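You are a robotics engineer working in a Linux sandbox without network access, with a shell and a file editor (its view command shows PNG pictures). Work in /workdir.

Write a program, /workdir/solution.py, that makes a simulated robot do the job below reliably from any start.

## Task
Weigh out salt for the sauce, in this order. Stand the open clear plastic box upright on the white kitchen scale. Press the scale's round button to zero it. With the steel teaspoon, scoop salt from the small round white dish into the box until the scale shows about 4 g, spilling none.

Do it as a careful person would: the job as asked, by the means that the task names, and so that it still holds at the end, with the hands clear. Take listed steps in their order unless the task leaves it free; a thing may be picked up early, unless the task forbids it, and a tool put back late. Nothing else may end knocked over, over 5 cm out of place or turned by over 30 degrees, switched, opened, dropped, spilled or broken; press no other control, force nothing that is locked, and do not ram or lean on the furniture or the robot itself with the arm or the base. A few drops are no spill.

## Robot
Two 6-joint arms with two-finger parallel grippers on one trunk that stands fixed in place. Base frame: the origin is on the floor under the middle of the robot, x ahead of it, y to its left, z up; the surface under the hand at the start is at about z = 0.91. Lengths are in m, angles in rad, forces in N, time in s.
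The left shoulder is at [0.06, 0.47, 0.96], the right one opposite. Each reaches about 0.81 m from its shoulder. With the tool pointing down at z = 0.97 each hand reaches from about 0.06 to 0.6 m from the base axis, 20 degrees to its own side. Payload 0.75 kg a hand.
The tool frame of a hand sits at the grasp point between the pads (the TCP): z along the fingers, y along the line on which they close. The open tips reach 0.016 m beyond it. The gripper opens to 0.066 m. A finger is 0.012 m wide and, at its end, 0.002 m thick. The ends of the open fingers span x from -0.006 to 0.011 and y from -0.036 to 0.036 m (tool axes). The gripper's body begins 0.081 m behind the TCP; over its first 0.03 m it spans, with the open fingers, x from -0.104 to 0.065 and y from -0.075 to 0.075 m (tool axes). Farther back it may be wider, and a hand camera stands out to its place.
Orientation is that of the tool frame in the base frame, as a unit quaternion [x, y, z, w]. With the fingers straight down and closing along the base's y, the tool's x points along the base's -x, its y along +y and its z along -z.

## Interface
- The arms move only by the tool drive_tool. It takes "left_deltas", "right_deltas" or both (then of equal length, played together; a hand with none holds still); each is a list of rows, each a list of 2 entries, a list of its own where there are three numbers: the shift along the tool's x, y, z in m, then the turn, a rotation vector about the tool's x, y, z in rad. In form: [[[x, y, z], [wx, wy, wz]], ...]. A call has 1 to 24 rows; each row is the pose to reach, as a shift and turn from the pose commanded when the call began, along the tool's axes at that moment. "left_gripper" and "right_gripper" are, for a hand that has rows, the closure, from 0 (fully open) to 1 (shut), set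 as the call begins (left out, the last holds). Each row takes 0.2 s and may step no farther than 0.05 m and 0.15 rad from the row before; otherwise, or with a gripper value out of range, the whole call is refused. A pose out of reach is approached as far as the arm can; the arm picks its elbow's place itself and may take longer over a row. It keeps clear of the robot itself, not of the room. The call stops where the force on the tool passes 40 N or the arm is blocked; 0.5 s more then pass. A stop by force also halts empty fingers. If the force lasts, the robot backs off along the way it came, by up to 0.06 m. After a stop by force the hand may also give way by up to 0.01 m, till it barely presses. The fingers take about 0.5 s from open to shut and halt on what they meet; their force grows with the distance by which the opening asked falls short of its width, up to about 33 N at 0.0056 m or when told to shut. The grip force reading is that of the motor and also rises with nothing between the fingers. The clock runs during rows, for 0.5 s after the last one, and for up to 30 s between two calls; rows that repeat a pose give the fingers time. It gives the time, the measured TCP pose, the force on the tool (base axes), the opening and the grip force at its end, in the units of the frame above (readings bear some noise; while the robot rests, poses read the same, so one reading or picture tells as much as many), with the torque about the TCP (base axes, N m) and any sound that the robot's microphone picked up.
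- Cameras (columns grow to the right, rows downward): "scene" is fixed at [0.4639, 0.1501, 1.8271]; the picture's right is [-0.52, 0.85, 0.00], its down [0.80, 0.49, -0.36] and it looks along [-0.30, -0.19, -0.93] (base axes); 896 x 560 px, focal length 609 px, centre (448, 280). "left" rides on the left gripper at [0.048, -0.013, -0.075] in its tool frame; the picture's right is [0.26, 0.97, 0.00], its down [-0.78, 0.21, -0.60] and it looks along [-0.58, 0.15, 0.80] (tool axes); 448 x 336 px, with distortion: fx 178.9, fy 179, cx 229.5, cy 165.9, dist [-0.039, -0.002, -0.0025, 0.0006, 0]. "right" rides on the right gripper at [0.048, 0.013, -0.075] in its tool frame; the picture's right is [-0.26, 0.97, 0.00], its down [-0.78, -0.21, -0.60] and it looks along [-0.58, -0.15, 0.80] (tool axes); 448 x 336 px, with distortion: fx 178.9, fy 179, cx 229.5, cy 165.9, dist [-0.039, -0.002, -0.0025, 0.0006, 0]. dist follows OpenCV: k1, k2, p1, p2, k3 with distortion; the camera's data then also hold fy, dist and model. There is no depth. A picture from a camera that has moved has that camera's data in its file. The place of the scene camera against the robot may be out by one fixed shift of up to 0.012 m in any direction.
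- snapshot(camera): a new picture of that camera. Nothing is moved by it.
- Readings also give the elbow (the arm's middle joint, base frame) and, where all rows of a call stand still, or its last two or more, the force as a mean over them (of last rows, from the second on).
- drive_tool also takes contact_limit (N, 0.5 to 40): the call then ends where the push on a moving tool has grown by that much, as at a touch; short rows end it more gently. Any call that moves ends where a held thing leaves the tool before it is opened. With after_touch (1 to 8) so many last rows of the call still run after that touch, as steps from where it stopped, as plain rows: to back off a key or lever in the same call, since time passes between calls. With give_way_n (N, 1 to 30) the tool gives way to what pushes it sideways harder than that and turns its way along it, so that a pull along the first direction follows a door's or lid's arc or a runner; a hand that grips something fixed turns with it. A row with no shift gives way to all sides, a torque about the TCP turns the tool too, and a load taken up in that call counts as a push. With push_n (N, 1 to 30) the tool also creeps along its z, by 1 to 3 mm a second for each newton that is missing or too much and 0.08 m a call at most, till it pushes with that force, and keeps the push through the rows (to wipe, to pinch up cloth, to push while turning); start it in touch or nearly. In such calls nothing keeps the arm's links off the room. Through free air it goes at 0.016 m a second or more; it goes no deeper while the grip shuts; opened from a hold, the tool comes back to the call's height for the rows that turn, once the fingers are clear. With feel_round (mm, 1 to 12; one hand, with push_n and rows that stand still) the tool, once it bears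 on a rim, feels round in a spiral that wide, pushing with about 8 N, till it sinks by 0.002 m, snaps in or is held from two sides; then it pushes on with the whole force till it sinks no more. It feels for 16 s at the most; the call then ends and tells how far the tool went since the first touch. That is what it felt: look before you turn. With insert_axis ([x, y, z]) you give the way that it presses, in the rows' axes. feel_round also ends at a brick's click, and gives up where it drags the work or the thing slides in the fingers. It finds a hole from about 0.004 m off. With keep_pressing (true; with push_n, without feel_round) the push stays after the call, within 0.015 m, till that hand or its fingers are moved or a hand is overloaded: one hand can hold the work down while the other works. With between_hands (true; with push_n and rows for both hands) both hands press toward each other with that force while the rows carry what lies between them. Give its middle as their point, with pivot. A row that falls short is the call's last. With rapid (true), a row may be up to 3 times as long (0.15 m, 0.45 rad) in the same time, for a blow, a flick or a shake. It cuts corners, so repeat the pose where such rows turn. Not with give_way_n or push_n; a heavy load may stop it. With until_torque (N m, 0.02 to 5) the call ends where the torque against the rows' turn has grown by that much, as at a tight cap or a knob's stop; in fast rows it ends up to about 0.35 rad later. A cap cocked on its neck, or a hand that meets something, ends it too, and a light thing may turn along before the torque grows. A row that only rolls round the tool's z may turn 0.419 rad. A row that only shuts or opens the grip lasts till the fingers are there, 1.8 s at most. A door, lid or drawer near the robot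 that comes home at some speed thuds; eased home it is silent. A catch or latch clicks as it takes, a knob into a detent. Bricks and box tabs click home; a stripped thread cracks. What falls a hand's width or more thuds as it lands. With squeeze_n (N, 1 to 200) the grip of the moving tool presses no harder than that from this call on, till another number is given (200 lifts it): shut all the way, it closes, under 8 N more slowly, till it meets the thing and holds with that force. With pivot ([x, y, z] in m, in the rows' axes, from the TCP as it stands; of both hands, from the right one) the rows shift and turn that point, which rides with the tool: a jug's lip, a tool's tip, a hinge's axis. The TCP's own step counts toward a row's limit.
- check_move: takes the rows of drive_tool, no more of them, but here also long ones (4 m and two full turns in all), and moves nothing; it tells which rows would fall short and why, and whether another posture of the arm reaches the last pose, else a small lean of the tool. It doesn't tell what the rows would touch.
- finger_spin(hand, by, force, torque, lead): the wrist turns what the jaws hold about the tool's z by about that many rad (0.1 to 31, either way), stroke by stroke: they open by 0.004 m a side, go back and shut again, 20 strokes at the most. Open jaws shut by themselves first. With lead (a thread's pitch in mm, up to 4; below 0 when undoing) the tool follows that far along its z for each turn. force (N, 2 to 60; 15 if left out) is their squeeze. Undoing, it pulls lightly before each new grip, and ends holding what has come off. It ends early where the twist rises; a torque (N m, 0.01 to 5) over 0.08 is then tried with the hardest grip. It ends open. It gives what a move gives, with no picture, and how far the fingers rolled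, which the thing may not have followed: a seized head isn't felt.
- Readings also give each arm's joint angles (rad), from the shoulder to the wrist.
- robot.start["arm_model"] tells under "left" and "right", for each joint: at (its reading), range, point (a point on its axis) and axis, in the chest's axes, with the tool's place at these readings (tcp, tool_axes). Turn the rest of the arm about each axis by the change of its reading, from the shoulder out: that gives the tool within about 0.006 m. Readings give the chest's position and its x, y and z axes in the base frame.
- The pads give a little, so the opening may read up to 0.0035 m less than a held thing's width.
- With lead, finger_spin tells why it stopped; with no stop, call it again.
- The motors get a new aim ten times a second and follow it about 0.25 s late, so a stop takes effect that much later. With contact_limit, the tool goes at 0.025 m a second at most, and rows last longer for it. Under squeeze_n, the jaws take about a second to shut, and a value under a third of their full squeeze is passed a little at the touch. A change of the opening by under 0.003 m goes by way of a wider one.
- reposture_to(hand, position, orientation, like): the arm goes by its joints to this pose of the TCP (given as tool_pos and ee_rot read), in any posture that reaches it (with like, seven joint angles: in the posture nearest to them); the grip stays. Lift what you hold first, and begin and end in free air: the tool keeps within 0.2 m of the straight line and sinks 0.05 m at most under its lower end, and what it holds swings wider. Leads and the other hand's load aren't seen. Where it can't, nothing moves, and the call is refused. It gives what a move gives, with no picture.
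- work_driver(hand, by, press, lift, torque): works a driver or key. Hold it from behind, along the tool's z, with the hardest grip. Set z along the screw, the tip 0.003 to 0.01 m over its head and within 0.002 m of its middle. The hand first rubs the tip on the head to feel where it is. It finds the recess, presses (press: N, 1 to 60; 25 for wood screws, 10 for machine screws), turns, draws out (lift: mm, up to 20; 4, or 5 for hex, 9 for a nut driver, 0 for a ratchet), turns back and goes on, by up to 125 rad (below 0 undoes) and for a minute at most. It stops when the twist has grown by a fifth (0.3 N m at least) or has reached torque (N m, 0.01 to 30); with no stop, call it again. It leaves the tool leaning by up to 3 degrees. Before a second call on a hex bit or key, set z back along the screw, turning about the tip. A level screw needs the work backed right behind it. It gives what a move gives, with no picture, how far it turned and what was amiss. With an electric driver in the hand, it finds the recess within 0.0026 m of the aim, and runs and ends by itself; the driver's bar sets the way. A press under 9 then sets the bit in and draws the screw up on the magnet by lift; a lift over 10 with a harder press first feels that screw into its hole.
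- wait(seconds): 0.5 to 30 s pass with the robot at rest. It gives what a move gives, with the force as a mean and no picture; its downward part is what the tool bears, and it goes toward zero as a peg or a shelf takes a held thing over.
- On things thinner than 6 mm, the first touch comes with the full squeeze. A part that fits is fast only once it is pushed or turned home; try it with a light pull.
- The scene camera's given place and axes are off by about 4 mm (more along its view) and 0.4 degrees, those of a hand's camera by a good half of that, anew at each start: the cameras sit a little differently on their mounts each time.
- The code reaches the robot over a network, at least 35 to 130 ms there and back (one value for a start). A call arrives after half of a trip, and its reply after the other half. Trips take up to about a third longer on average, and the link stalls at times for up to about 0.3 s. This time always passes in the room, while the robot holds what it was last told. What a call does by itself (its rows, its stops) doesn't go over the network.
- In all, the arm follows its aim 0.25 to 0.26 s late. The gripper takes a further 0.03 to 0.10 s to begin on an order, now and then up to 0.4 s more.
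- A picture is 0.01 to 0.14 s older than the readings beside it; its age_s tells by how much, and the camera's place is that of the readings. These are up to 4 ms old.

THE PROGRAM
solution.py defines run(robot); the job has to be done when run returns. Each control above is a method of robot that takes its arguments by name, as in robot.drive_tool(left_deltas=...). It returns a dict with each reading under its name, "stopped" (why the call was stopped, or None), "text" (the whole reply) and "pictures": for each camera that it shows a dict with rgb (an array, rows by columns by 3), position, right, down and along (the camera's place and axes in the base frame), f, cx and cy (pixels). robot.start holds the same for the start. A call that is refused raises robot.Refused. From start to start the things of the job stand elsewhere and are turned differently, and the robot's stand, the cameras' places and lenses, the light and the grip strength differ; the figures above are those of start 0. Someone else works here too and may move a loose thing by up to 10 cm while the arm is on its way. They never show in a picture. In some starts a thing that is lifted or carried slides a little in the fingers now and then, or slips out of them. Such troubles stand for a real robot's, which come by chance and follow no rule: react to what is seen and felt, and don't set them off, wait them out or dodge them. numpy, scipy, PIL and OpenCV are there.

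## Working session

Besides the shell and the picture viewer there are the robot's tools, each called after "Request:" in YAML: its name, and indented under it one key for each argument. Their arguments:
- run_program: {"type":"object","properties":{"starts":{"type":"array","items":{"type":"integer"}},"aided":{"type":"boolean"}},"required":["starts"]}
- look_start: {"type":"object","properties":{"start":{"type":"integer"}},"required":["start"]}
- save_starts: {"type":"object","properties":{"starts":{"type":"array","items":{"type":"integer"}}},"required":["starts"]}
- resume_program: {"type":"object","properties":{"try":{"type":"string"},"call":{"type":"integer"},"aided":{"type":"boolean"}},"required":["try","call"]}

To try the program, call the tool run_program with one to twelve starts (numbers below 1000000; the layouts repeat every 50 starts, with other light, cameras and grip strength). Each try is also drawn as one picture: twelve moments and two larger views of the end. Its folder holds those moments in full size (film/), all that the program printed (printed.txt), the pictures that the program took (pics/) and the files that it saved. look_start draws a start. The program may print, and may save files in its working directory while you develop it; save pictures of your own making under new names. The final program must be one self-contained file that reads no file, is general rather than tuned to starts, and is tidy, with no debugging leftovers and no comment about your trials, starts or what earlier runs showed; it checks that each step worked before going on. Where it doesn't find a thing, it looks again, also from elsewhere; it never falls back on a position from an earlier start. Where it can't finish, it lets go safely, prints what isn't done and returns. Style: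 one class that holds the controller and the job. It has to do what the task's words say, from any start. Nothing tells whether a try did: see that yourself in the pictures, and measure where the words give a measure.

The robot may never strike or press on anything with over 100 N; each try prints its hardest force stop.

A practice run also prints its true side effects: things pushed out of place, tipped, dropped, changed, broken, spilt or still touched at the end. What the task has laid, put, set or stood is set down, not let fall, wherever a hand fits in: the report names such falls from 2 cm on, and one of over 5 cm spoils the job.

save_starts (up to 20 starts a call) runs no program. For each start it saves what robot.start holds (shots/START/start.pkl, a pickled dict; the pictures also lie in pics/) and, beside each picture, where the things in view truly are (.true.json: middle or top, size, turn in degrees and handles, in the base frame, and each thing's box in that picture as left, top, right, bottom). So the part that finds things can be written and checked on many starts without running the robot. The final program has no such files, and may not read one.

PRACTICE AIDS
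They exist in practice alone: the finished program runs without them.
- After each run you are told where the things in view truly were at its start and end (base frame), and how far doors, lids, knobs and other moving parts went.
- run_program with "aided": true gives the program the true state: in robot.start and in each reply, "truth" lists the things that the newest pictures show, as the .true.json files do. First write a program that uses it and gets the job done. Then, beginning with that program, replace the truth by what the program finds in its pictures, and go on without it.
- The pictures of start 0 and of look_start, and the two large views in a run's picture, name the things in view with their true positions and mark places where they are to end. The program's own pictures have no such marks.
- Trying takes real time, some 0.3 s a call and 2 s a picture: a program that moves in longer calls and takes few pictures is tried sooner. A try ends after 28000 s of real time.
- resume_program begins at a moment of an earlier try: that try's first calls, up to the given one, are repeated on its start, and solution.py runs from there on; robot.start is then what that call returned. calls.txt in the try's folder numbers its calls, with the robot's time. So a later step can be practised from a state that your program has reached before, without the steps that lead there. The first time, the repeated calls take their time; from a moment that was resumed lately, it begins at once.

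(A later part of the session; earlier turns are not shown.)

```bash
cd /workdir && ls && wc -l src/*.py tools/*.py && cat src/p0_head.py src/p1_geom.py
```

```text
pics
runs
shots
solution.py
src
start0
tmp
tools
    91 src/p0_head.py
   124 src/p1_geom.py
   117 src/p2_cam.py
   125 src/p3_misc.py
   173 src/p4_find.py
   329 src/p5_ctl.py
   143 src/p6_plan.py
   207 src/p7_job.py
    61 tools/dev.py
    35 tools/dry.py
  1309 tools/job.py
    64 tools/kin.py
    11 tools/mont.py
    37 tools/plans.py
    12 tools/show.py
     8 tools/summ.py
    14 tools/t1.py
    12 tools/t2.py
    39 tools/t3.py
    24 tools/t4.py
    70 tools/vis.py
  3005 total
"""Weigh about 4 g of salt into the clear box on the kitchen scale.

The arms' readings are several degrees off, so every hand picture is matched
against the scene picture on the counter's speckled top, and the joint offsets
and camera mounts are fitted to these matches. All poses below are true poses
in the base frame, as 4 x 4 matrices.
"""
from itertools import product
from types import SimpleNamespace as Record

import cv2
import numpy as np
from numpy.linalg import inv, norm
from scipy.optimize import least_squares, minimize
from scipy.spatial.transform import Rotation

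HANDS = ("left", "right")
OTHER = {"left": "right", "right": "left"}
JOINTS = [0, 1, 3, 4, 5, 6]            # the readings that belong to real joints
EX, EY, EZ = np.eye(3)
COUNTER = 0.91
WORK_MIDDLE = np.c_[np.eye(4)[:, :3], [0.47, 0.0, COUNTER, 1.0]]
WORK_REACH, MAP_STEP = np.array([0.27, 0.42]), 0.002

# How far each joint stays behind its aim when it rises (row 0) or falls (row 1).
FRICTION_LAG = np.radians([[-0.2, -0.6, -0.3, -0.1, -0.15, -0.3],
                           [0.0, 1.2, 0.45, 0.3, 0.35, 0.05]])
# Expected size of the errors: joint offsets, camera mount, arm's foot; scene camera.
ARM_SPREAD = np.r_[[0.03, 0.03, 0.03, 0.05, 0.05, 0.05], [0.002] * 3, [0.003] * 3,
                   [0.001] * 3, [0.001] * 3]
SCENE_SPREAD = np.r_[[0.008] * 3, [0.006] * 3]
KEPT_FIRST, KEPT_LAST = 6, 10          # pictures whose matches stay in the fit

ROW_TIME = 0.2
FULL_OPENING, BOX_OPENING = 0.066, 0.030
SAFE_HEIGHT = COUNTER + 0.11           # above everything that belongs to the job
CARRY_HEIGHT = 0.108                   # of the spoon's tip over the counter
TRIES = 5
TARGET_GRAMS = 4
# The left hand's poses for the survey (x, y, z, yaw, lean, roll); the right one mirrors them.
SURVEY_POSES = [(0.33, 0.24, 1.10, 0.0, -0.25, 0.0), (0.36, 0.10, 1.09, -0.9, 0.1, 0.2),
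                (0.44, 0.14, 1.09, -2.0, 0.0, 0.3), (0.47, 0.26, 1.09, -0.3, 0.2, -0.2),
                (0.45, 0.24, 1.08, 1.2, -0.1, -0.3), (0.36, 0.22, 1.08, -2.9, -0.2, 0.0)]
# The right hand's poses for reading the display (yaw, lean, x, y, z), in the scale's frame.
DISPLAY_POSES = [(1.0, 0.25, -0.100, -0.040, 0.122), (0.6, 0.3, -0.125, -0.030, 0.122),
                 (1.3, 0.45, -0.090, -0.075, 0.122)]

# The things: rounded rectangles in their own frames, whose origin lies under their middle.
SHAPES = {
    "scale": Record(half_x=0.110, half_y=0.085, corner=0.015, height=0.018),
    "box": Record(half_x=0.080, half_y=0.0445, corner=0.021, height=0.061, wall=0.008),
    "dish": Record(half_x=0.0445, half_y=0.0445, corner=0.0445, height=0.046, wall=0.0055),
    "spoon": Record(half_x=0.070, half_y=0.014, corner=0.014, height=0.014),
}
PAN = np.array([0.018, 0.0, 0.018])    # on the scale, whose x points away from the display
BUTTON = np.array([-0.086, -0.055, 0.021])
DISPLAY = np.array([-0.086, 0.0, 0.018])
# The spoon's x points to its bowl. The handle: x, half width, height.
HANDLE = np.array([[-0.070, 0.002, 0.002], [-0.066, 0.0044, 0.0018], [-0.055, 0.0047, 0.0018],
                   [-0.040, 0.0044, 0.0033], [-0.020, 0.0036, 0.0068], [0.0, 0.0027, 0.0105],
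                   [0.015, 0.0022, 0.0127], [0.024, 0.0026, 0.0112]])
BOWL_MIDDLE = np.array([0.0475, 0.0, 0.0098])
BOWL_SIZE = np.array([0.0225, 0.0145, 0.0095])
SPOON_TIP = BOWL_MIDDLE + EX * BOWL_SIZE
SALT_LEVEL = 0.028
# A stroke through the salt: the tip's way past the dish's middle, its height over the salt,
# the share of the stroke's depth by which it sinks, and the spoon's pitch in degrees.
STROKE = np.array([[-0.002, 0.004, 0.0, 40], [0.007, 0.0, 0.7, 40], [0.016, 0.0, 1.0, 38],
                   [0.025, 0.0, 1.0, 32], [0.029, 0.0, 0.66, 25], [0.030, 0.003, 0.0, 14],
                   [0.026, 0.029, 0.0, 0]])
FLAT_MOVES = np.diag([0.001, 0.001, 0, 0, 0, 0.015])[[0, 1, 5]]
FINGER_END = np.array([0.005, 0.0, 0.015])      # in the tool's frame: the middle of the end
FINGER_HEEL = np.array([0.011, 0.0, 0.015])     # and its corner on the camera's side

# The display's characters as strokes; a point is a column and a row, in base 36.
GLYPHS = {
    "0": "40 61 73 86 87 7a 6c 4d 2c 1a 07 06 13 21 40",
    "1": "13 50 5d/1d 8d",
    "2": "03 11 40 71 83 76 29 0d 8d",
    "3": "03 11 40 71 83 75 46 36/46 77 89 7c 4d 1c 0a",
    "4": "7d 70 60 09 0a 9a",
    "5": "80 10 16 35 55 76 89 7c 4d 1c 0a",
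    "6": "82 71 40 11 05 09 1c 4d 7c 89 76 45 16 08",
    "7": "00 80 55 39 3d",
    "8": "46 15 03 11 40 71 83 75 46 17 09 1c 4d 7c 89 77 46",
    "9": "0b 1c 4d 7c 88 84 71 40 11 04 17 48 77 85",
    "-": "59 89",
    "g": "83 8e 7h 4i 1h/86 64 33 15 08 1b 3d 6c 8a",
}


# ---------------------------------------------------------------- geometry

def rot(vector):
    return cv2.Rodrigues(np.asarray(vector, float))[0]


def rotvec(matrix):
    return Rotation.from_matrix(matrix).as_rotvec()


def pose(rotation=np.eye(3), position=(0, 0, 0)):
    result = np.eye(4)
    result[:3, :3], result[:3, 3] = rotation, position
    return result


def small_pose(six):
    return pose(rot(six[3:]), six[:3])


def moved(frame, shift):
    return pose(frame[:3, :3], frame[:3, 3] + shift)


def apply(frame, points):
    return np.asarray(points) @ frame[:3, :3].T + frame[:3, 3]


def unit(vector):
    return np.asarray(vector) / norm(vector, axis=-1, keepdims=True)


def wrap(angle):
    return (angle + np.pi) % (2 * np.pi) - np.pi


def nearest_rotation(matrix):
    u, _, v = np.linalg.svd(matrix)
    return u @ v


def angle_about(axis, first, second):
    """The turn about the axis that brings the first vector over the second."""
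    across = first @ second - (axis @ first) * (axis @ second)
    return np.arctan2(axis @ np.cross(first, second), across)


def attitude(yaw, pitch=0.0, roll=0.0):
    """Axes whose x heads along yaw, dips by pitch and is rolled about itself."""
    return rot(EZ * yaw) @ rot(EY * pitch) @ rot(EX * roll)


def tool_down(yaw, lean=0.0, roll=0.0):
    """Tool axes: fingers down and leaning toward yaw, the way the hand camera looks."""
    return rot(EZ * yaw) @ rot(EX * roll) @ rot(-EY * lean) @ np.diag([-1.0, 1.0, -1.0])


def heading(frame):
    return np.arctan2(frame[1, 0], frame[0, 0])


def gap_between(first, second):
    """Distance and angle between two poses."""
    return norm(first[:3, 3] - second[:3, 3]), norm(rotvec(first[:3, :3].T @ second[:3, :3]))


def blend(first, second, share):
    turn = rotvec(first[:3, :3].T @ second[:3, :3])
    return pose(first[:3, :3] @ rot(turn * share), first[:3, 3] + (second - first)[:3, 3] * share)


def forward(arm, joints):
    """The tool's pose by the maker's model."""
    frame = np.eye(4)
    for axis, point, angle in zip(arm.axis, arm.point, joints - arm.at):
        turn = rot(axis * angle)
        frame = frame @ pose(turn, point - turn @ point)
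    return frame @ arm.home


def inverse(arm, frame):
    """The joints for a pose by the maker's model (elbow up), or None beyond reach."""
    shoulder, elbow, wrist = arm.point[[1, 2, 4]]
    upper, fore, axis = elbow - shoulder, wrist - elbow, arm.axis
    reach = apply(frame @ inv(arm.home), wrist) - shoulder
    bend = (reach @ reach - upper @ upper - fore @ fore) / (2 * norm(upper) * norm(fore))
    if abs(bend) > 1:
        return None
    a = angle_about(axis[0], upper + fore, reach)
    c = np.arccos(bend) - angle_about(axis[2], upper, fore)
    b = angle_about(axis[1], upper + rot(axis[2] * c) @ fore, rot(-axis[0] * a) @ reach)
    rest = (rot(axis[0] * a) @ rot(axis[1] * b) @ rot(axis[2] * c)).T @ frame[:3, :3]
    fingers = arm.home[:3, 2]
    e = np.arccos(np.clip(unit(fore) @ rest[:, 2], -1, 1)) - angle_about(axis[4], fore, fingers)
    d = angle_about(axis[3], rot(axis[4] * e) @ fingers, rest[:, 2])
    f = angle_about(axis[5], arm.home[:3, 0], (rot(axis[3] * d) @ rot(axis[4] * e)).T @ rest[:, 0])
    return wrap(arm.at + [a, b, c, d, e, f])


def true_tool(arm, joints, errors=None):
    errors = arm.errors if errors is None else errors
    return small_pose(errors[12:]) @ forward(arm, joints + errors[:6])


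def true_camera(arm, joints, errors=None):
    errors = arm.errors if errors is None else errors
    return true_tool(arm, joints, errors) @ small_pose(errors[6:12]) @ arm.mount


def joints_for(arm, frame, margin=0.05):
    """The readings at which the tool truly has this pose, or None if too near a limit."""
    joints = inverse(arm, inv(small_pose(arm.errors[12:])) @ frame)
    if joints is None:
        return None
    joints = joints - arm.errors[:6]
    return joints if joint_room(arm, joints) >= margin else None


def joint_room(arm, joints):
    """The angle to the nearest joint limit, the stretched elbow or the straight wrist."""
    return min((joints - arm.range[:, 0]).min(), (arm.range[:, 1] - joints).min(),
               joints[2] - 0.3, joints[4] - 0.2)
```

```bash
cd /workdir && cat src/p2_cam.py src/p3_misc.py
```

```text
# ----------------------------------------------------------------- cameras

def make_view(picture):
    axes = nearest_rotation(np.c_[picture["right"], picture["down"], picture["along"]])
    lens = np.array([[picture["f"], 0, picture["cx"] - 0.5],
                     [0, picture.get("fy", picture["f"]), picture["cy"] - 0.5], [0, 0, 1.0]])
    given = pose(axes, picture["position"])
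    rgb = np.asarray(picture["rgb"], np.float32)
    return Record(rgb=rgb, given=given, frame=given, lens=lens, free=np.ones(rgb.shape[:2], np.float32),
                  dist=np.array(picture.get("dist", np.zeros(5)), float))


def project(view, points, frame=None):
    """Pixels of base-frame points; what is behind or far beside the lens falls outside."""
    frame = view.frame if frame is None else frame
    local = (np.asarray(points) - frame[:3, 3]) @ frame[:3, :3]
    depth = np.maximum(local[..., 2], 1e-4)
    x, y = local[..., 0] / depth, local[..., 1] / depth
    outside = (x * x + y * y > 4.5) | (depth < 0.005)
    r2 = np.minimum(x * x + y * y, 4.5)
    k1, k2, p1, p2, k3 = view.dist
    radial = 1 + r2 * (k1 + r2 * (k2 + r2 * k3))
    bent = np.stack([x * radial + 2 * p1 * x * y + p2 * (r2 + 2 * x * x),
                     y * radial + 2 * p2 * x * y + p1 * (r2 + 2 * y * y)], -1)
    return np.where(outside[..., None], -1e3, bent * view.lens[[0, 1], [0, 1]] + view.lens[:2, 2])


def lens_rays(view, pixels):
    flat = cv2.undistortPointsIter(np.asarray(pixels, float).reshape(-1, 1, 2), view.lens, view.dist,
                                   None, None, (cv2.TERM_CRITERIA_COUNT, 20, 0)).reshape(-1, 2)
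    return np.c_[flat, np.ones(len(flat))]


def on_plane(frame, rays, height):
    rays = rays @ frame[:3, :3].T
    return frame[:3, 3] + rays * ((height - frame[2, 3]) / rays[:, 2:])


def grid(frame, half_x, half_y, step):
    """Points that cover the frame's x-y plane, rows along its x."""
    x, y = (step * np.arange(-round(half / step), round(half / step) + 1) for half in (half_x, half_y))
    return apply(frame, np.stack(np.broadcast_arrays(x[:, None], y[None, :], 0.0), -1))


def sample(view, points, image=None):
    """The picture's values at base-frame points, and whether each is in free sight."""
    pixels = project(view, points).astype(np.float32)
    flat = pixels.reshape(-1, pixels.shape[-2], 2)
    image = view.rgb if image is None else image
    values = cv2.remap(image, flat, None, cv2.INTER_LINEAR, borderMode=cv2.BORDER_REPLICATE)
    seen = cv2.remap(view.free, flat, None, cv2.INTER_LINEAR) > 0.99
    return values.reshape(pixels.shape[:-1] + image.shape[2:]), seen.reshape(pixels.shape[:-1])


def smooth(image, sigma, seen=None):
    if seen is None:
        return cv2.GaussianBlur(image, (0, 0), sigma)
    weight = seen.astype(np.float32)
    return smooth(image * weight, sigma) / (smooth(weight, sigma) + 1e-4)


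def speckle(rgb, seen):
    """The fine texture, freed of light and shade, and its strength."""
    grey = np.log(rgb.mean(2) + 8)
    fine = smooth(grey, 1.0, seen) - smooth(grey, 4.0, seen)
    strength = np.sqrt(smooth(fine * fine, 7.0, seen))
    return (fine / (strength + 0.03) * seen).astype(np.float32), strength * seen


def match_counter(view, scene, search):
    """Pixels of a hand picture and the counter's points that the scene picture has for them."""
    step, half = 0.00125, 12
    height = view.frame[2, 3] - COUNTER
    span = min(2.0 * height + 0.03, 0.36)
    border = span + search * step
    points = grid(pose(position=[*view.frame[:2, 3], COUNTER]), border, border, step)
    rgb, seen = sample(view, points)
    seen &= norm(points[..., :2] - view.frame[:2, 3], axis=-1) < span
    near, strength = speckle(rgb, seen)
    far, _ = speckle(*sample(scene, points))
    whole = cv2.erode(seen.astype(np.uint8), np.ones((2 * half + 1,) * 2)) > 0
    reach = half + search
    pairs = []
    for i in range(reach, len(points) - reach, half):
        for j in range(reach, len(points) - reach, half):
            if not whole[i, j] or strength[i, j] < 0.03:
                continue
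            score = cv2.matchTemplate(far[i - reach:i + reach + 1, j - reach:j + reach + 1],
                                      near[i - half:i + half + 1, j - half:j + half + 1],
                                      cv2.TM_CCOEFF_NORMED)
            a, b = np.unravel_index(score.argmax(), score.shape)
            if score[a, b] > 0.5 and 0 < a < 2 * search and 0 < b < 2 * search:
                shift = [a - search + summit(score[a - 1:a + 2, b]),
                         b - search + summit(score[a, b - 1:b + 2]), 0]
                pairs.append([points[i, j], points[i, j] + step * np.array(shift)])
    if len(pairs) < 15:
        return None
    pairs = np.array(pairs)
    _, agree = cv2.findHomography(pairs[:, 0, :2] / step, pairs[:, 1, :2] / step, cv2.RANSAC,
                                  2.0 if search > 10 else 0.9, maxIters=4000)
    pairs = pairs[agree.ravel() > 0]
    return (project(view, pairs[:, 0]), pairs[:, 1]) if len(pairs) >= 15 else None


def summit(three):
    """Where a parabola through three samples peaks, from the middle one."""
    return 0.5 * (three[0] - three[2]) / (three[0] - 2 * three[1] + three[2] - 1e-9)


def fit_camera(view, pixels, points, spread):
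    """The camera's pose that fits the matches, held near its present one."""
    def misfit(six):
        errors = project(view, points, view.frame @ small_pose(six * spread)) - pixels
        return np.r_[errors.ravel() / 0.5, six]
    return view.frame @ small_pose(least_squares(misfit, np.zeros(6), loss="soft_l1").x * spread)


# ------------------------------------------------------------------ shapes

def eased(distance, angle, speed, spin):
    """Shares of a move, one for each row, slow at both ends."""
    count = int(max(distance / speed, angle / spin) / ROW_TIME) + 1
    shares = np.arange(1, count + 1) / count
    return shares - 0.5 * np.sin(2 * np.pi * shares) / (2 * np.pi)


def best_of(plans, complaint):
    """The plan that is worth most, without the worth that leads it."""
    if not plans:
        raise RuntimeError(complaint)
    return max(plans, key=lambda plan: plan[0])[1:]


def outline_distance(points, shape):
    """Signed distance, seen from above, from a rounded rectangle (negative inside)."""
    beyond = np.abs(points[..., :2]) - (np.array([shape.half_x, shape.half_y]) - shape.corner)
    return norm(np.maximum(beyond, 0), axis=-1) + np.minimum(beyond.max(-1), 0) - shape.corner


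def block(near, far, spacing=0.015):
    """Points in a tapered block between two cuts, each (z, x from, x to, y from, y to)."""
    cuts = np.linspace(near, far, int(abs(near[0] - far[0]) / spacing) + 2)
    return np.array([[x, y, z] for z, x0, x1, y0, y1 in cuts
                     for x in np.linspace(x0, x1, int((x1 - x0) / spacing) + 2)
                     for y in np.linspace(y0, y1, int((y1 - y0) / spacing) + 2)])


FINGER = np.vstack([block((0.015, -0.001, 0.011, 0.0, 0.003), (-0.035, -0.025, 0.024, 0.004, 0.027)),
                    block((-0.035, -0.025, 0.024, 0.004, 0.027), (-0.072, -0.042, 0.028, 0.007, 0.032))])
HAND_BODY = np.vstack([block((z0, *sides), (z1, *sides), 0.025) for z0, z1, *sides in [
    (-0.075, -0.12, -0.04, 0.028, -0.08, 0.08), (-0.08, -0.105, 0.035, 0.066, -0.028, 0.028),
    (-0.09, -0.15, -0.12, -0.05, -0.025, 0.025), (-0.12, -0.23, -0.04, 0.03, -0.04, 0.04)]])


def finger_points(opening):
    one = FINGER + EY * opening / 2
    return np.vstack([one, one * [1, -1, 1]])


def spoon_outline(on_handle, on_bowl):
    """Points round the spoon's edge, in the frame of the spoon lying on the counter."""
    x = np.linspace(HANDLE[0, 0], HANDLE[-1, 0], on_handle)
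    side = np.c_[x, np.interp(x, HANDLE[:, 0], HANDLE[:, 1]), np.interp(x, HANDLE[:, 0], HANDLE[:, 2])]
    turn = np.linspace(2.75, -2.75, on_bowl)
    rim = BOWL_MIDDLE + np.c_[np.cos(turn), np.sin(turn), 0 * turn] * BOWL_SIZE
    return np.vstack([side, rim, side[::-1] * [1, -1, 1]])


def spoon_points():
    """The spoon's edge and the underside of its bowl."""
    edge = spoon_outline(12, 24)
    rim = edge[12:36] - BOWL_MIDDLE
    return np.vstack([edge] + [BOWL_MIDDLE + rim * share - EZ * BOWL_SIZE * (1 - share ** 2)
                               for share in (0.0, 0.4, 0.7)])


def box_points():
    shape = SHAPES["box"]
    return np.vstack([rounded_outline(shape.half_x - inset, shape.half_y - inset, 0.015, height, 0.02)
                      for inset, height in ((0.0, shape.height), (0.009, 0.0))])


def spoon_grasp(lean, along=-0.026, facing=0.0, roll=0.0, opening=0.03):
    """A pinch on the handle with the fingers on the counter: the tool's pose in the spoon's frame."""
    axes = tool_down(facing, lean, roll)
    place = [along, 0.0, 0.0] - axes @ FINGER_END
    place[2] = -(finger_points(opening) @ axes[2]).min()
    return Record(name="spoon", frame=pose(axes, place), opening=opening, points=spoon_points())


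def tipped(vessel, x, z, pitch, roll=0.0):
    """The spoon's pose with its tip at x and z of the vessel's frame; angles in degrees."""
    axes = attitude(0.0, np.radians(pitch), np.radians(roll))
    return vessel @ pose(axes, [x, 0.0, z] - axes @ SPOON_TIP)


def stroke_poses(dish, depth, steepest):
    """The spoon's poses for one scoop; a flatter spoon enters farther ahead, to clear the rim."""
    keys = [[x + 0.0006 * max(pitch - steepest, 0), SALT_LEVEL + above - share * depth, min(pitch, steepest)]
            for x, above, share, pitch in STROKE]
    between = [key for pair in zip(keys, keys[1:]) for key in np.linspace(*pair, 3, endpoint=False)]
    return [tipped(dish, *key) for key in between + keys[-1:]]


def tipping_poses(vessel, x, start, low, pitch, side):
    """The spoon's poses from level to emptied, its tip sinking from one height to the other."""
    rolls = [0, 0, 15, 30, 36, 41, 45, 49, 53, 57, 62, 68, 78]
    shares = [0.0, 0.4, 0.7] + [1.0] * (len(rolls) - 3)
    return [tipped(vessel, x, start + share * (low - start), share * pitch, side * roll)
            for share, roll in zip(shares, rolls)]


def arm_spheres(arm, joints, opening):
    """Middles and radii of spheres that cover the arm."""
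    frame, knots = np.eye(4), []
    for axis, point, angle in zip(arm.axis, arm.point, joints + arm.errors[:6] - arm.at):
        knots.append(apply(frame, point))
        turn = rot(axis * angle)
        frame = frame @ pose(turn, point - turn @ point)
    tool = frame @ arm.home
    links = [np.linspace(knots[1], knots[2], 12), np.linspace(knots[2], knots[4], 12)]
    parts = [(np.vstack(links), 0.055), (apply(tool, HAND_BODY), 0.018),
             (apply(tool, finger_points(opening)), 0.007)]
    return np.vstack([np.c_[middles, np.full(len(middles), radius)] for middles, radius in parts])


def hide_spheres(view, spheres):
    depths = (spheres[:, :3] - view.frame[:3, 3]) @ view.frame[:3, 2]
    for pixel, radius, depth in zip(project(view, spheres[:, :3]), spheres[:, 3], depths):
        if pixel[0] > -500:
            cv2.circle(view.free, pixel.astype(int), int(radius * view.lens[0, 0] / depth) + 1, 0, -1)


def hide_own_fingers(view, tool, opening):
    for finger in np.split(finger_points(opening), 2):
        pixels = project(view, apply(tool, finger))
        hull = cv2.convexHull(pixels[pixels[:, 0] > -500].astype(np.int32))
        cv2.fillConvexPoly(view.free, hull, 0)
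        cv2.polylines(view.free, [hull], True, 0, 7)
    view.free[int(0.9 * len(view.free)):] = 0
```

```bash
cd /workdir && cat src/p4_find.py
```

```text
# ---------------------------------------------------------- finding things

def rounded_outline(half_x, half_y, corner, height, spacing=0.007):
    """Evenly spaced points round a rounded rectangle, counterclockwise."""
    turn = np.linspace(0, 2 * np.pi, 65)[:-1] + np.pi / 64
    ring = np.c_[np.cos(turn), np.sin(turn)]
    ring = ring * corner + np.sign(ring) * [half_x - corner, half_y - corner]
    return resampled(np.c_[ring, np.full(len(ring), height)], spacing)


def resampled(loop, spacing):
    loop = np.vstack([loop, loop[:1]])
    along = np.r_[0, np.cumsum(norm(np.diff(loop, axis=0), axis=1))]
    stops = np.linspace(0, along[-1], int(along[-1] / spacing), endpoint=False)
    return np.transpose([np.interp(stops, along, column) for column in loop.T])


def edge_model(loops, cue, contrast, height, turn, least):
    """Edge points with normals toward the lighter side, which lies left of each loop."""
    tangents = np.vstack([np.roll(loop, -1, 0) - np.roll(loop, 1, 0) for loop in loops])
    return Record(points=np.vstack(loops), normals=unit(np.cross(EZ, tangents)), cue=cue,
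                  contrast=contrast, height=height, turn=turn, least=least, backdrop=None)


def make_models():
    """How each thing shows: its edges, in which mix of brightness and paleness, and how surely."""
    def rim(name, inset=0.0):
        shape = SHAPES[name]
        return rounded_outline(shape.half_x - inset, shape.half_y - inset, shape.corner - inset, shape.height)

    button = rounded_outline(0.009, 0.009, 0.009, 0.0, 0.003)[::-1] + BUTTON
    display = rounded_outline(0.012, 0.030, 0.001, 0.0)[::-1] + DISPLAY
    return {
        "scale": edge_model([rim("scale"), button, display], (1.0, 0.0), 0.25, 0.018, 2 * np.pi, 0.55),
        "box": edge_model([rim("box"), rim("box", 0.005)[::-2]], (0.6, 1.0), 0.08, 0.061, np.pi, 0.62),
        "dish": edge_model([rim("dish"), rim("dish", 0.005)[::-1]], (1.0, 0.0), 0.2, 0.046, 0.0, 0.55),
        "spoon": edge_model([spoon_outline(16, 36)[::-1]], (0.0, 1.0), 0.07, 0.007, 2 * np.pi, 0.62),
    }


def paleness(view):
    """How much bluer than the brown counter each pixel is."""
    blue = smooth(np.log((view.rgb[..., 2] + 8) / (view.rgb[..., 0] + 8)), 0.6)
    return blue - np.percentile(smooth(blue, 3.0)[view.free > 0], 15)


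def cue_image(view, cue):
    """A mix of brightness and of being grey, that is neither brown nor blue."""
    pale = paleness(view)
    return cue[0] * smooth(np.log(view.rgb.mean(2) + 8), 0.6) + cue[1] * np.minimum(pale, 1.0 - pale)


def trust(view, points, backdrop=None):
    """How much a view counts at each point: by its detail there, and not where hidden or glaring.

    With the scale as backdrop the sign turns in front of it, where clear plastic shows darker.
    """
    rays = points - view.frame[:3, 3]
    detail = view.lens[0, 0] ** 2 * np.abs(rays[..., 2]) / norm(rays, axis=-1) ** 3 * 1e-6
    rgb, seen = sample(view, points)
    weight = np.minimum(detail, 1.5) * seen * np.clip((252 - rgb.max(-1)) / 30, 0.05, 1)
    if backdrop is not None:
        behind = view.frame[:3, 3] + rays * (COUNTER + PAN[2] - view.frame[2, 3]) / rays[..., 2:]
        weight *= np.clip(outline_distance(apply(inv(backdrop), behind), SHAPES["scale"]) / 0.008, -1, 1)
    return weight.astype(np.float32)


def rough_places(model, views, frame, reach, swing, count):
    """The likeliest poses of a thing near a pose, from the views' joint edges."""
    step, margin = 0.002, int(norm(model.points[:, :2], axis=1).max() / 0.002) + 2
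    points = grid(moved(frame, EZ * model.height), *(np.broadcast_to(reach, 2) + margin * step), step)
    slopes, total = 0, 0.02
    for view in views:
        weight = trust(view, points, model.backdrop)
        weight = np.sign(weight) * cv2.erode(np.abs(weight), np.ones((5, 5)))
        values = smooth(sample(view, points, cue_image(view, model.cue))[0], 0.7)
        slopes, total = slopes + np.array(np.gradient(values)) * weight, total + np.abs(weight)
    ways = np.arange(32) * np.pi / 16
    edges = [np.tanh(2 * (np.cos(way) * slopes[0] + np.sin(way) * slopes[1]) / total / model.contrast)
             .astype(np.float32) for way in ways]
    rows, columns = np.array(points.shape[:2]) - 2 * margin
    best, yaws = np.full((rows, columns), -np.inf), np.zeros((rows, columns))
    turns = int(min(swing, model.turn / 2) / 0.06)
    for yaw in np.arange(-turns, turns + 1) * 0.06:
        score = np.zeros((rows, columns), np.float32)
        shifts = np.round(model.points @ rot(EZ * yaw).T / step).astype(int) + margin
        facing = np.round((np.arctan2(model.normals[:, 1], model.normals[:, 0]) + yaw) * 16 / np.pi)
        for (i, j, _), way in zip(shifts, facing.astype(int) % 32):
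            score += edges[way][i:i + rows, j:j + columns]
        yaws[score > best] = yaw
        best = np.maximum(best, score)
    places = []
    for _ in range(count):
        i, j = np.unravel_index(best.argmax(), best.shape)
        places.append(pose(frame[:3, :3] @ rot(EZ * yaws[i, j]), points[i + margin, j + margin] - EZ * model.height))
        best[max(i - 5, 0):i + 6, max(j - 5, 0):j + 6] = -np.inf
    return places


def fit_edges(model, views, frame, freedoms=FLAT_MOVES):
    """The pose near this one that fits the views best, how well (0 to 1), and the share in sight."""
    images = [cue_image(view, model.cue) for view in views]
    probes = model.points + np.multiply.outer([0.0007, 0.0018, -0.0007, -0.0018], model.normals)
    for size in (2.0, 0.6):
        weights = np.array([trust(view, apply(frame, probes), model.backdrop) for view in views])
        weights = weights.mean(1) * weights.all(1)
        total = np.abs(weights).sum(0)
        if np.mean(total > 0) < 0.1:
            return Record(frame=frame, score=0.0, seen=0.0)

        def misfit(shifts):
            points = apply(frame @ small_pose(shifts @ freedoms), probes)
            steps = sum(weight * ([0.5, 0.5, -0.5, -0.5] @ sample(view, points, image)[0])
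                        for view, image, weight in zip(views, images, weights) if weight.any())
            return -np.tanh(steps[total > 0] / total[total > 0] / model.contrast).mean()

        simplex = size * np.vstack([np.zeros(len(freedoms)), np.eye(len(freedoms))])
        fit = minimize(misfit, simplex[0], method="Nelder-Mead",
                       options=dict(initial_simplex=simplex, xatol=0.1, fatol=0.002))
        frame = frame @ small_pose(fit.x @ freedoms)
    return Record(frame=frame, score=-fit.fun, seen=np.mean(total > 0))


def best_fit(model, views, frame, reach, swing=np.pi, count=4):
    fits = [fit_edges(model, views, place) for place in rough_places(model, views, frame, reach, swing, count)]
    return max(fits, key=lambda fit: fit.score * min(1.0, fit.seen / 0.7))


def bare_counter(views):
    """For each cell of the work area, how far the counter's own colour reaches round it."""
    points = grid(WORK_MIDDLE, *WORK_REACH, MAP_STEP)
    votes = 0
    for view in views:
        brown = np.abs(smooth(sample(view, points, paleness(view))[0], 1.5)) < 0.12
        votes = votes + trust(view, points) * (brown - 0.3)
    bare = cv2.medianBlur(np.uint8(votes > 0), 13)
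    return cv2.distanceTransform(bare, cv2.DIST_L2, 3) * MAP_STEP


def glyph_picture(strokes):
    """A character of the display, at two pixels to the millimetre."""
    picture = np.zeros((46 * 4, 26 * 4), np.uint8)
    for stroke in strokes.split("/"):
        points = np.array([[int(digit, 36) for digit in point] for point in stroke.split()])
        cv2.polylines(picture, [np.int32(8 * points + 20)], False, 255, 21)
    return smooth(cv2.resize(picture, (26, 46), interpolation=cv2.INTER_AREA).astype(np.float32), 1.3)


def read_grams(view, scale):
    """The number on the scale's display, or None where it can't be made out."""
    rgb, seen = sample(view, grid(scale @ pose(rot(EZ * np.pi), DISPLAY), 0.018, 0.045, 0.0005))
    grey = smooth(rgb.mean(2), 0.7)
    ink = 1 - grey / (cv2.morphologyEx(grey, cv2.MORPH_CLOSE, np.ones((13, 13))) + 1)
    scores = {key: cv2.matchTemplate(ink, glyph_picture(strokes), cv2.TM_CCOEFF_NORMED)
              for key, strokes in GLYPHS.items()}
    units = scores.pop("g")[:, 80:]
    row, column = np.unravel_index(units.argmax(), units.shape)
    if units.max() < 0.75:
        return None
    text, rows = "", slice(max(row - 2, 0), row + 3)
    for left in np.arange(column + 80 - 36.5, 2, -23.6).astype(int):
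        cell = np.s_[row + 2:row + 34, left + 3:left + 23]
        if not seen[cell].all():
            return None
        if text and np.percentile(ink[cell], 95) < 0.5 * np.percentile(ink, 98):
            break
        ranks = sorted((score[rows, left - 2:left + 4].max(), key) for key, score in scores.items())
        if 1 - ranks[-1][0] > min(0.25, 0.75 * (1 - ranks[-2][0])):
            return None
        text = ranks[-1][1] + text
    return int(text) if text.removeprefix("-").isdigit() else None
```

```bash
cd /workdir && cat src/p5_ctl.py
```

```text
class SaltWeigher:
    """The controller of both arms and the job."""

    def __init__(self, robot):
        self.robot = robot
        self.reply = robot.start
        self.scene = None
        self.scene_errors = np.zeros(6)
        self.calibrated = False
        self.models = make_models()
        self.places = {}
        self.bare = None
        self.spoon_home = None
        self.arms = {hand: self.make_arm(hand) for hand in HANDS}

    # ---------------------------------------------------------------- arms

    def make_arm(self, hand):
        model = self.reply["arm_model"][hand]
        chest = np.array(self.reply["chest position"])
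        read = self.read_pose(hand)
        return Record(
            at=np.array(model["at"])[JOINTS], range=np.array(model["range"])[JOINTS],
            point=np.array(model["point"])[JOINTS] + chest, axis=unit(np.array(model["axis"])[JOINTS]),
            home=pose(nearest_rotation(np.transpose(model["tool_axes"])), model["tcp"] + chest),
            mount=inv(read) @ make_view(self.reply["pictures"][hand]).given,
            command=read, lag=FRICTION_LAG.copy(), errors=np.zeros(len(ARM_SPREAD)), matches=[], held=None)

    def read_pose(self, hand):
        turn = Rotation.from_quat(self.reply[hand + "_ee_rot"]).as_matrix()
        return pose(turn, self.reply[hand + "_tool_pos"])

    def joints(self, hand):
        joints = inverse(self.arms[hand], self.read_pose(hand))
        return np.array(self.reply[hand + "_joint angles"])[JOINTS] if joints is None else joints

    def tool(self, hand):
        return true_tool(self.arms[hand], self.joints(hand))

    def opening(self, hand):
        return self.reply[hand + "_finger_gap"]

    def send(self, hand, commands, opening=None, **options):
        """Play commanded poses, filling in rows where a step would be too long."""
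        arm, rows, last = self.arms[hand], [], self.arms[hand].command
        for command in commands:
            distance, angle = gap_between(last, command)
            parts = int(max(distance / 0.048, angle / 0.145)) + 1
            rows += [blend(last, command, (k + 1) / parts) for k in range(parts)]
            last = command
        if opening is not None:
            options[hand + "_gripper"] = float(np.clip(1 - opening / FULL_OPENING, 0, 1))
        for first in range(0, len(rows), 24):
            part = rows[first:first + 24]
            steps = [inv(arm.command) @ row for row in part]
            options[hand + "_deltas"] = [[s[:3, 3].tolist(), rotvec(s[:3, :3]).tolist()] for s in steps]
            self.reply = self.robot.drive_tool(**options)
            if self.reply["stopped"]:
                arm.command = self.read_pose(hand)
                raise RuntimeError(f"the {hand} arm was stopped: {self.reply['stopped']}")
            arm.command = part[-1]

    def follow_joints(self, hand, path, free=True, **options):
        """Go through joint readings, leading each joint by the lag that friction gives it."""
        arm = self.arms[hand]
        reached, way, commands = self.joints(hand), np.zeros(6), []
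        for joints in path:
            moving = np.abs(joints - reached) > 0.002
            way = np.where(moving, np.sign(joints - reached), way)
            reached = np.where(moving, joints, reached)
            lag = np.where(way > 0, arm.lag[0], np.where(way < 0, arm.lag[1], arm.lag.mean(0)))
            commands.append(forward(arm, joints - lag))
        self.send(hand, commands + [commands[-1], forward(arm, path[-1] - arm.lag.mean(0))], **options)
        if free:
            miss = np.clip(self.joints(hand) - path[-1], -0.01, 0.01)
            arm.lag += 0.5 * miss * [way > 0, way < 0]
            arm.lag[1] = np.maximum(arm.lag[1], arm.lag[0])

    def follow(self, hand, frames, **options):
        path = [joints_for(self.arms[hand], frame, margin=-0.05) for frame in frames]
        if any(joints is None for joints in path):
            raise RuntimeError(f"a pose is out of the {hand} arm's reach")
        self.follow_joints(hand, path, **options)

    def glide(self, hand, *goals, speed=0.1, spin=0.4, **options):
        """Move the tool along straight lines, easing in and out of each."""
        frames, start = [], self.tool(hand)
        for goal in goals:
            frames += [blend(start, goal, share) for share in eased(*gap_between(start, goal), speed, spin)]
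            start = goal
        self.follow(hand, frames, **options)

    def settle(self, hand, goal, tolerance=0.0012, tries=3):
        for _ in range(tries):
            distance, angle = gap_between(self.tool(hand), goal)
            if distance < tolerance and angle < 0.012:
                return
            self.follow(hand, [goal])

    def travel(self, hand, goal, height=SAFE_HEIGHT, **options):
        """Go up, across in joint space so that the wrist unwinds, and down to the goal."""
        arm, start = self.arms[hand], self.tool(hand)
        for extra in (0.0, 0.025, 0.05, 0.08):
            stops = [self.raised(hand, frame, height + extra) for frame in (start, goal)]
            stops = [joints_for(arm, frame, margin=-0.05) for frame in stops + [goal]]
            if any(joints is None for joints in stops):
                raise RuntimeError(f"a pose is out of the {hand} arm's reach")
            way = np.vstack([apply(true_tool(arm, joints), self.carried(hand))
                             for joints in np.linspace(*stops[:2], 12)])
            if way[:, 2].min() > height - 0.015 and self.clearance(way) > 0.012:
                break
        path = [self.joints(hand)]
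        for joints in stops:
            count = int(np.abs((joints - path[-1]) * [1.5, 1.5, 1.5, 1, 1, 1]).max() / 0.1) + 1
            path += list(np.linspace(path[-1], joints, count + 1)[1:])
        self.follow_joints(hand, path[1:], **options)

    def carried(self, hand):
        """Points of the hand and of what it holds, in the tool's frame."""
        held = self.arms[hand].held
        load = [apply(inv(held.frame), held.points)] if held else []
        return np.vstack([HAND_BODY, finger_points(self.opening(hand))] + load)

    def raised(self, hand, frame, height):
        """The pose with all of the hand above the height, drawn in as far as reach demands."""
        arm = self.arms[hand]
        rise = max(0.0, height - apply(frame, self.carried(hand))[:, 2].min())
        inward = unit((arm.point[1] - frame[:3, 3]) * [1, 1, 0])
        for back in np.arange(0, 0.16, 0.01):
            lifted = moved(frame, EZ * rise + inward * back)
            if joints_for(arm, lifted, margin=0.0) is not None:
                return lifted
        return frame

    def rise(self, hand, by, **options):
        """Lift the tool straight up, as far toward that height as it reaches."""
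        for share in (1.0, 0.7, 0.4):
            goal = moved(self.tool(hand), EZ * by * share)
            if joints_for(self.arms[hand], goal, margin=-0.04) is not None:
                return self.glide(hand, goal, speed=0.06, **options)

    def grip(self, hand, opening, rows=4, **options):
        self.send(hand, [self.arms[hand].command] * rows, opening=opening, **options)

    # ------------------------------------------------------------- looking

    def look(self, camera):
        """A new picture with the camera's true pose."""
        view = make_view(self.robot.snapshot(camera=camera)["pictures"][camera])
        view.camera = camera
        if camera == "scene":
            view.frame = view.given @ small_pose(self.scene_errors)
        else:
            arm = self.arms[camera]
            view.joints = inverse(arm, view.given @ inv(arm.mount))
            view.frame = true_camera(arm, view.joints)
            hide_own_fingers(view, true_tool(arm, view.joints), self.opening(camera))
        for hand in HANDS:
            if hand != camera:
                hide_spheres(view, arm_spheres(self.arms[hand], self.joints(hand), self.opening(hand)))
        if camera != "scene":
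            self.locate(view)
        return view

    def viewpoints(self, hand, target, distance):
        """Tool poses from which the hand's camera has the target in free sight, best first."""
        arm, found = self.arms[hand], []
        outward = np.arctan2(*(target - arm.point[1])[[1, 0]])
        sight = unit([-0.3, -5 * arm.mount[1, 3], 1.0])
        for turn in np.arange(-2.5, 2.6, 0.5):
            for lean in (-0.2, 0.0, 0.2, 0.4, 0.6):
                axes = tool_down(outward + turn, lean)
                frame = pose(axes, target - axes @ (sight * distance + arm.mount[:3, 3]))
                if (apply(frame, self.carried(hand))[:, 2].min() > SAFE_HEIGHT - 0.01
                        and joints_for(arm, frame, margin=0.15) is not None):
                    found.append((abs(lean - 0.12) + 0.1 * abs(turn), frame))
        return [frame for _, frame in sorted(found, key=lambda pair: pair[0])]

    def locate(self, view):
        """Refine a hand picture's pose on the counter's texture and keep the matches."""
        arm = self.arms[view.camera]
        if self.calibrated:
            stages = [(4, np.repeat([0.001, 0.003], 3))]
        else:
            stages = [(search, np.repeat([0.02, 0.1], 3)) for search in (40, 8, 3)]
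        for search, spread in stages:
            found = match_counter(view, self.scene, search)
            if found is None:
                view.frame = true_camera(arm, view.joints)
                return False
            view.frame = fit_camera(view, *found, spread)
        chosen = np.linspace(0, len(found[0]) - 1, min(50, len(found[0]))).astype(int)
        rays = lens_rays(self.scene, project(self.scene, found[1][chosen]))
        lens = Record(lens=view.lens, dist=view.dist)
        arm.matches.append(Record(lens=lens, joints=view.joints, pixels=found[0][chosen], rays=rays))
        if self.calibrated:
            del arm.matches[KEPT_FIRST:-KEPT_LAST]
            self.calibrate([view.camera])
        return True

    def calibrate(self, hands):
        """Fit the arms' errors to the kept matches, and at first the scene camera's too."""
        arms = [self.arms[hand] for hand in hands]
        spread = np.concatenate([ARM_SPREAD] * len(arms) + [SCENE_SPREAD] * (not self.calibrated))
        guess = np.concatenate([arm.errors for arm in arms] + [self.scene_errors] * (not self.calibrated))

        def unpack(scaled):
            *errors, rest = np.split(scaled * spread, len(ARM_SPREAD) * np.arange(1, len(arms) + 1))
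            return errors, rest if len(rest) else self.scene_errors

        def misfit(scaled):
            errors, scene_errors = unpack(scaled)
            scene = self.scene.given @ small_pose(scene_errors)
            parts = [scaled]
            for arm, error in zip(arms, errors):
                for match in arm.matches:
                    pixels = project(match.lens, on_plane(scene, match.rays, COUNTER),
                                     true_camera(arm, match.joints, error))
                    parts.append((pixels - match.pixels).ravel() / 1.2)
            return np.concatenate(parts)

        fitted = least_squares(misfit, guess / spread, loss="soft_l1", f_scale=1.5,
                               max_nfev=3 if self.calibrated else 30).x
        errors, self.scene_errors = unpack(fitted)
        for arm, error in zip(arms, errors):
            arm.errors = error
        self.scene.frame = self.scene.given @ small_pose(self.scene_errors)

    def park(self, hand):
        shoulder = self.arms[hand].point[1]
        goal = pose(tool_down(0.0), [shoulder[0] + 0.2, shoulder[1] * 1.08, 1.17])
        if gap_between(self.tool(hand), goal)[0] > 0.03:
            self.travel(hand, goal)

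    def survey(self):
        """Look the counter over with all cameras and calibrate the arms on the way."""
        for hand in HANDS:
            self.park(hand)
        self.scene = self.look("scene")
        views = []
        for hand in HANDS:
            arm = self.arms[hand]
            side = np.sign(arm.point[1, 1])
            for x, y, z, yaw, lean, roll in SURVEY_POSES:
                self.travel(hand, pose(tool_down(side * yaw, lean, side * roll), [x, side * y, z]))
                views.append(self.look(hand))
            self.park(hand)
        if any(len(arm.matches) < 3 for arm in self.arms.values()):
            raise RuntimeError("the hand cameras don't recognise the counter")
        self.calibrate(HANDS)
        self.calibrated = True
        for view in views:
            view.frame = true_camera(self.arms[view.camera], view.joints)
        views.append(self.scene)
        self.bare = bare_counter(views)
        for name in SHAPES:
            self.spot(name, views, WORK_MIDDLE, WORK_REACH, slack=0.08)

    def spot(self, name, views, around, reach, swing=np.pi, slack=0.0):
        """Look for a thing in the views and note its place; False if it isn't there."""
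        fit = best_fit(self.models[name], views, around, reach, swing)
        if fit.seen < 0.5 or fit.score < self.models[name].least - slack:
            return False
        self.places[name] = fit.frame
        return True

    def look_at(self, hand, target):
        """Two near pictures of a point, from different sides."""
        frames = self.viewpoints(hand, target, 0.21) or self.viewpoints(hand, target, 0.28)
        views = []
        if frames:
            for frame in (frames[0], max(frames[:10], key=lambda other: gap_between(other, frames[0])[1])):
                self.travel(hand, frame, **({} if self.arms[hand].held else {"opening": FULL_OPENING}))
                views.append(self.look(hand))
        return views

    def look_round(self):
        """Pictures of the whole work area from all cameras."""
        views = []
        for hand in HANDS:
            self.park(OTHER[hand])
            side = np.sign(self.arms[hand].point[1, 1])
            for x, y in ((0.33, 0.26), (0.36, 0.08), (0.52, 0.08), (0.52, 0.26)):
                views += self.look_at(hand, np.array([x, side * y, COUNTER + 0.03]))
            self.park(hand)
        return views + [self.look("scene")]

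    def find(self, name, hand):
        """Fix a thing's place from near; where it isn't seen there, search wider and look again."""
        self.park(OTHER[hand])
        for attempt in range(4):
            views = []
            if name in self.places:
                views = self.look_at(hand, apply(self.places[name], EZ * self.models[name].height))
                if self.spot(name, views, self.places[name], 0.016, 0.2):
                    return
            if attempt < 3:
                self.park(hand)
                views += self.look_round() if attempt else [self.look("scene")]
                self.spot(name, views, WORK_MIDDLE, WORK_REACH, slack=0.08)
        raise LookupError(f"the {name} isn't to be seen")

    def unmoved(self, name, *cameras):
        """False if new pictures, taken from where the cameras are, miss the thing at its place."""
        views = [self.look(camera) for camera in cameras]
        fit = best_fit(self.models[name], views, self.places[name], 0.008, 0.07, 1)
        return fit.seen < 0.25 or (fit.score > self.models[name].least - 0.15
                                   and gap_between(fit.frame, self.places[name])[0] < 0.006)

    def display_poses(self):
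        """Poses of the right hand that show the display and leave the box to the left hand."""
        frames = [self.places["scale"] @ pose(tool_down(yaw, lean), place) for yaw, lean, *place in DISPLAY_POSES]
        return [frame for frame in frames if joints_for(self.arms["right"], frame, margin=0.0) is not None]

    def grams(self):
        """What the display shows, read by the right hand's camera."""
        for _ in range(2):
            frames = sorted(self.display_poses(), key=lambda frame: gap_between(self.tool("right"), frame)[0] > 0.015)
            for frame in frames:
                if gap_between(self.tool("right"), frame)[0] > 0.015:
                    self.travel("right", frame, opening=FULL_OPENING)
                view = self.look("right")
                scale = best_fit(self.models["scale"], [view], self.places["scale"], 0.012, 0.07, 1)
                grams = read_grams(view, scale.frame)
                if grams is not None:
                    return grams
            self.find("scale", "right")
        raise LookupError("the display can't be read")
```

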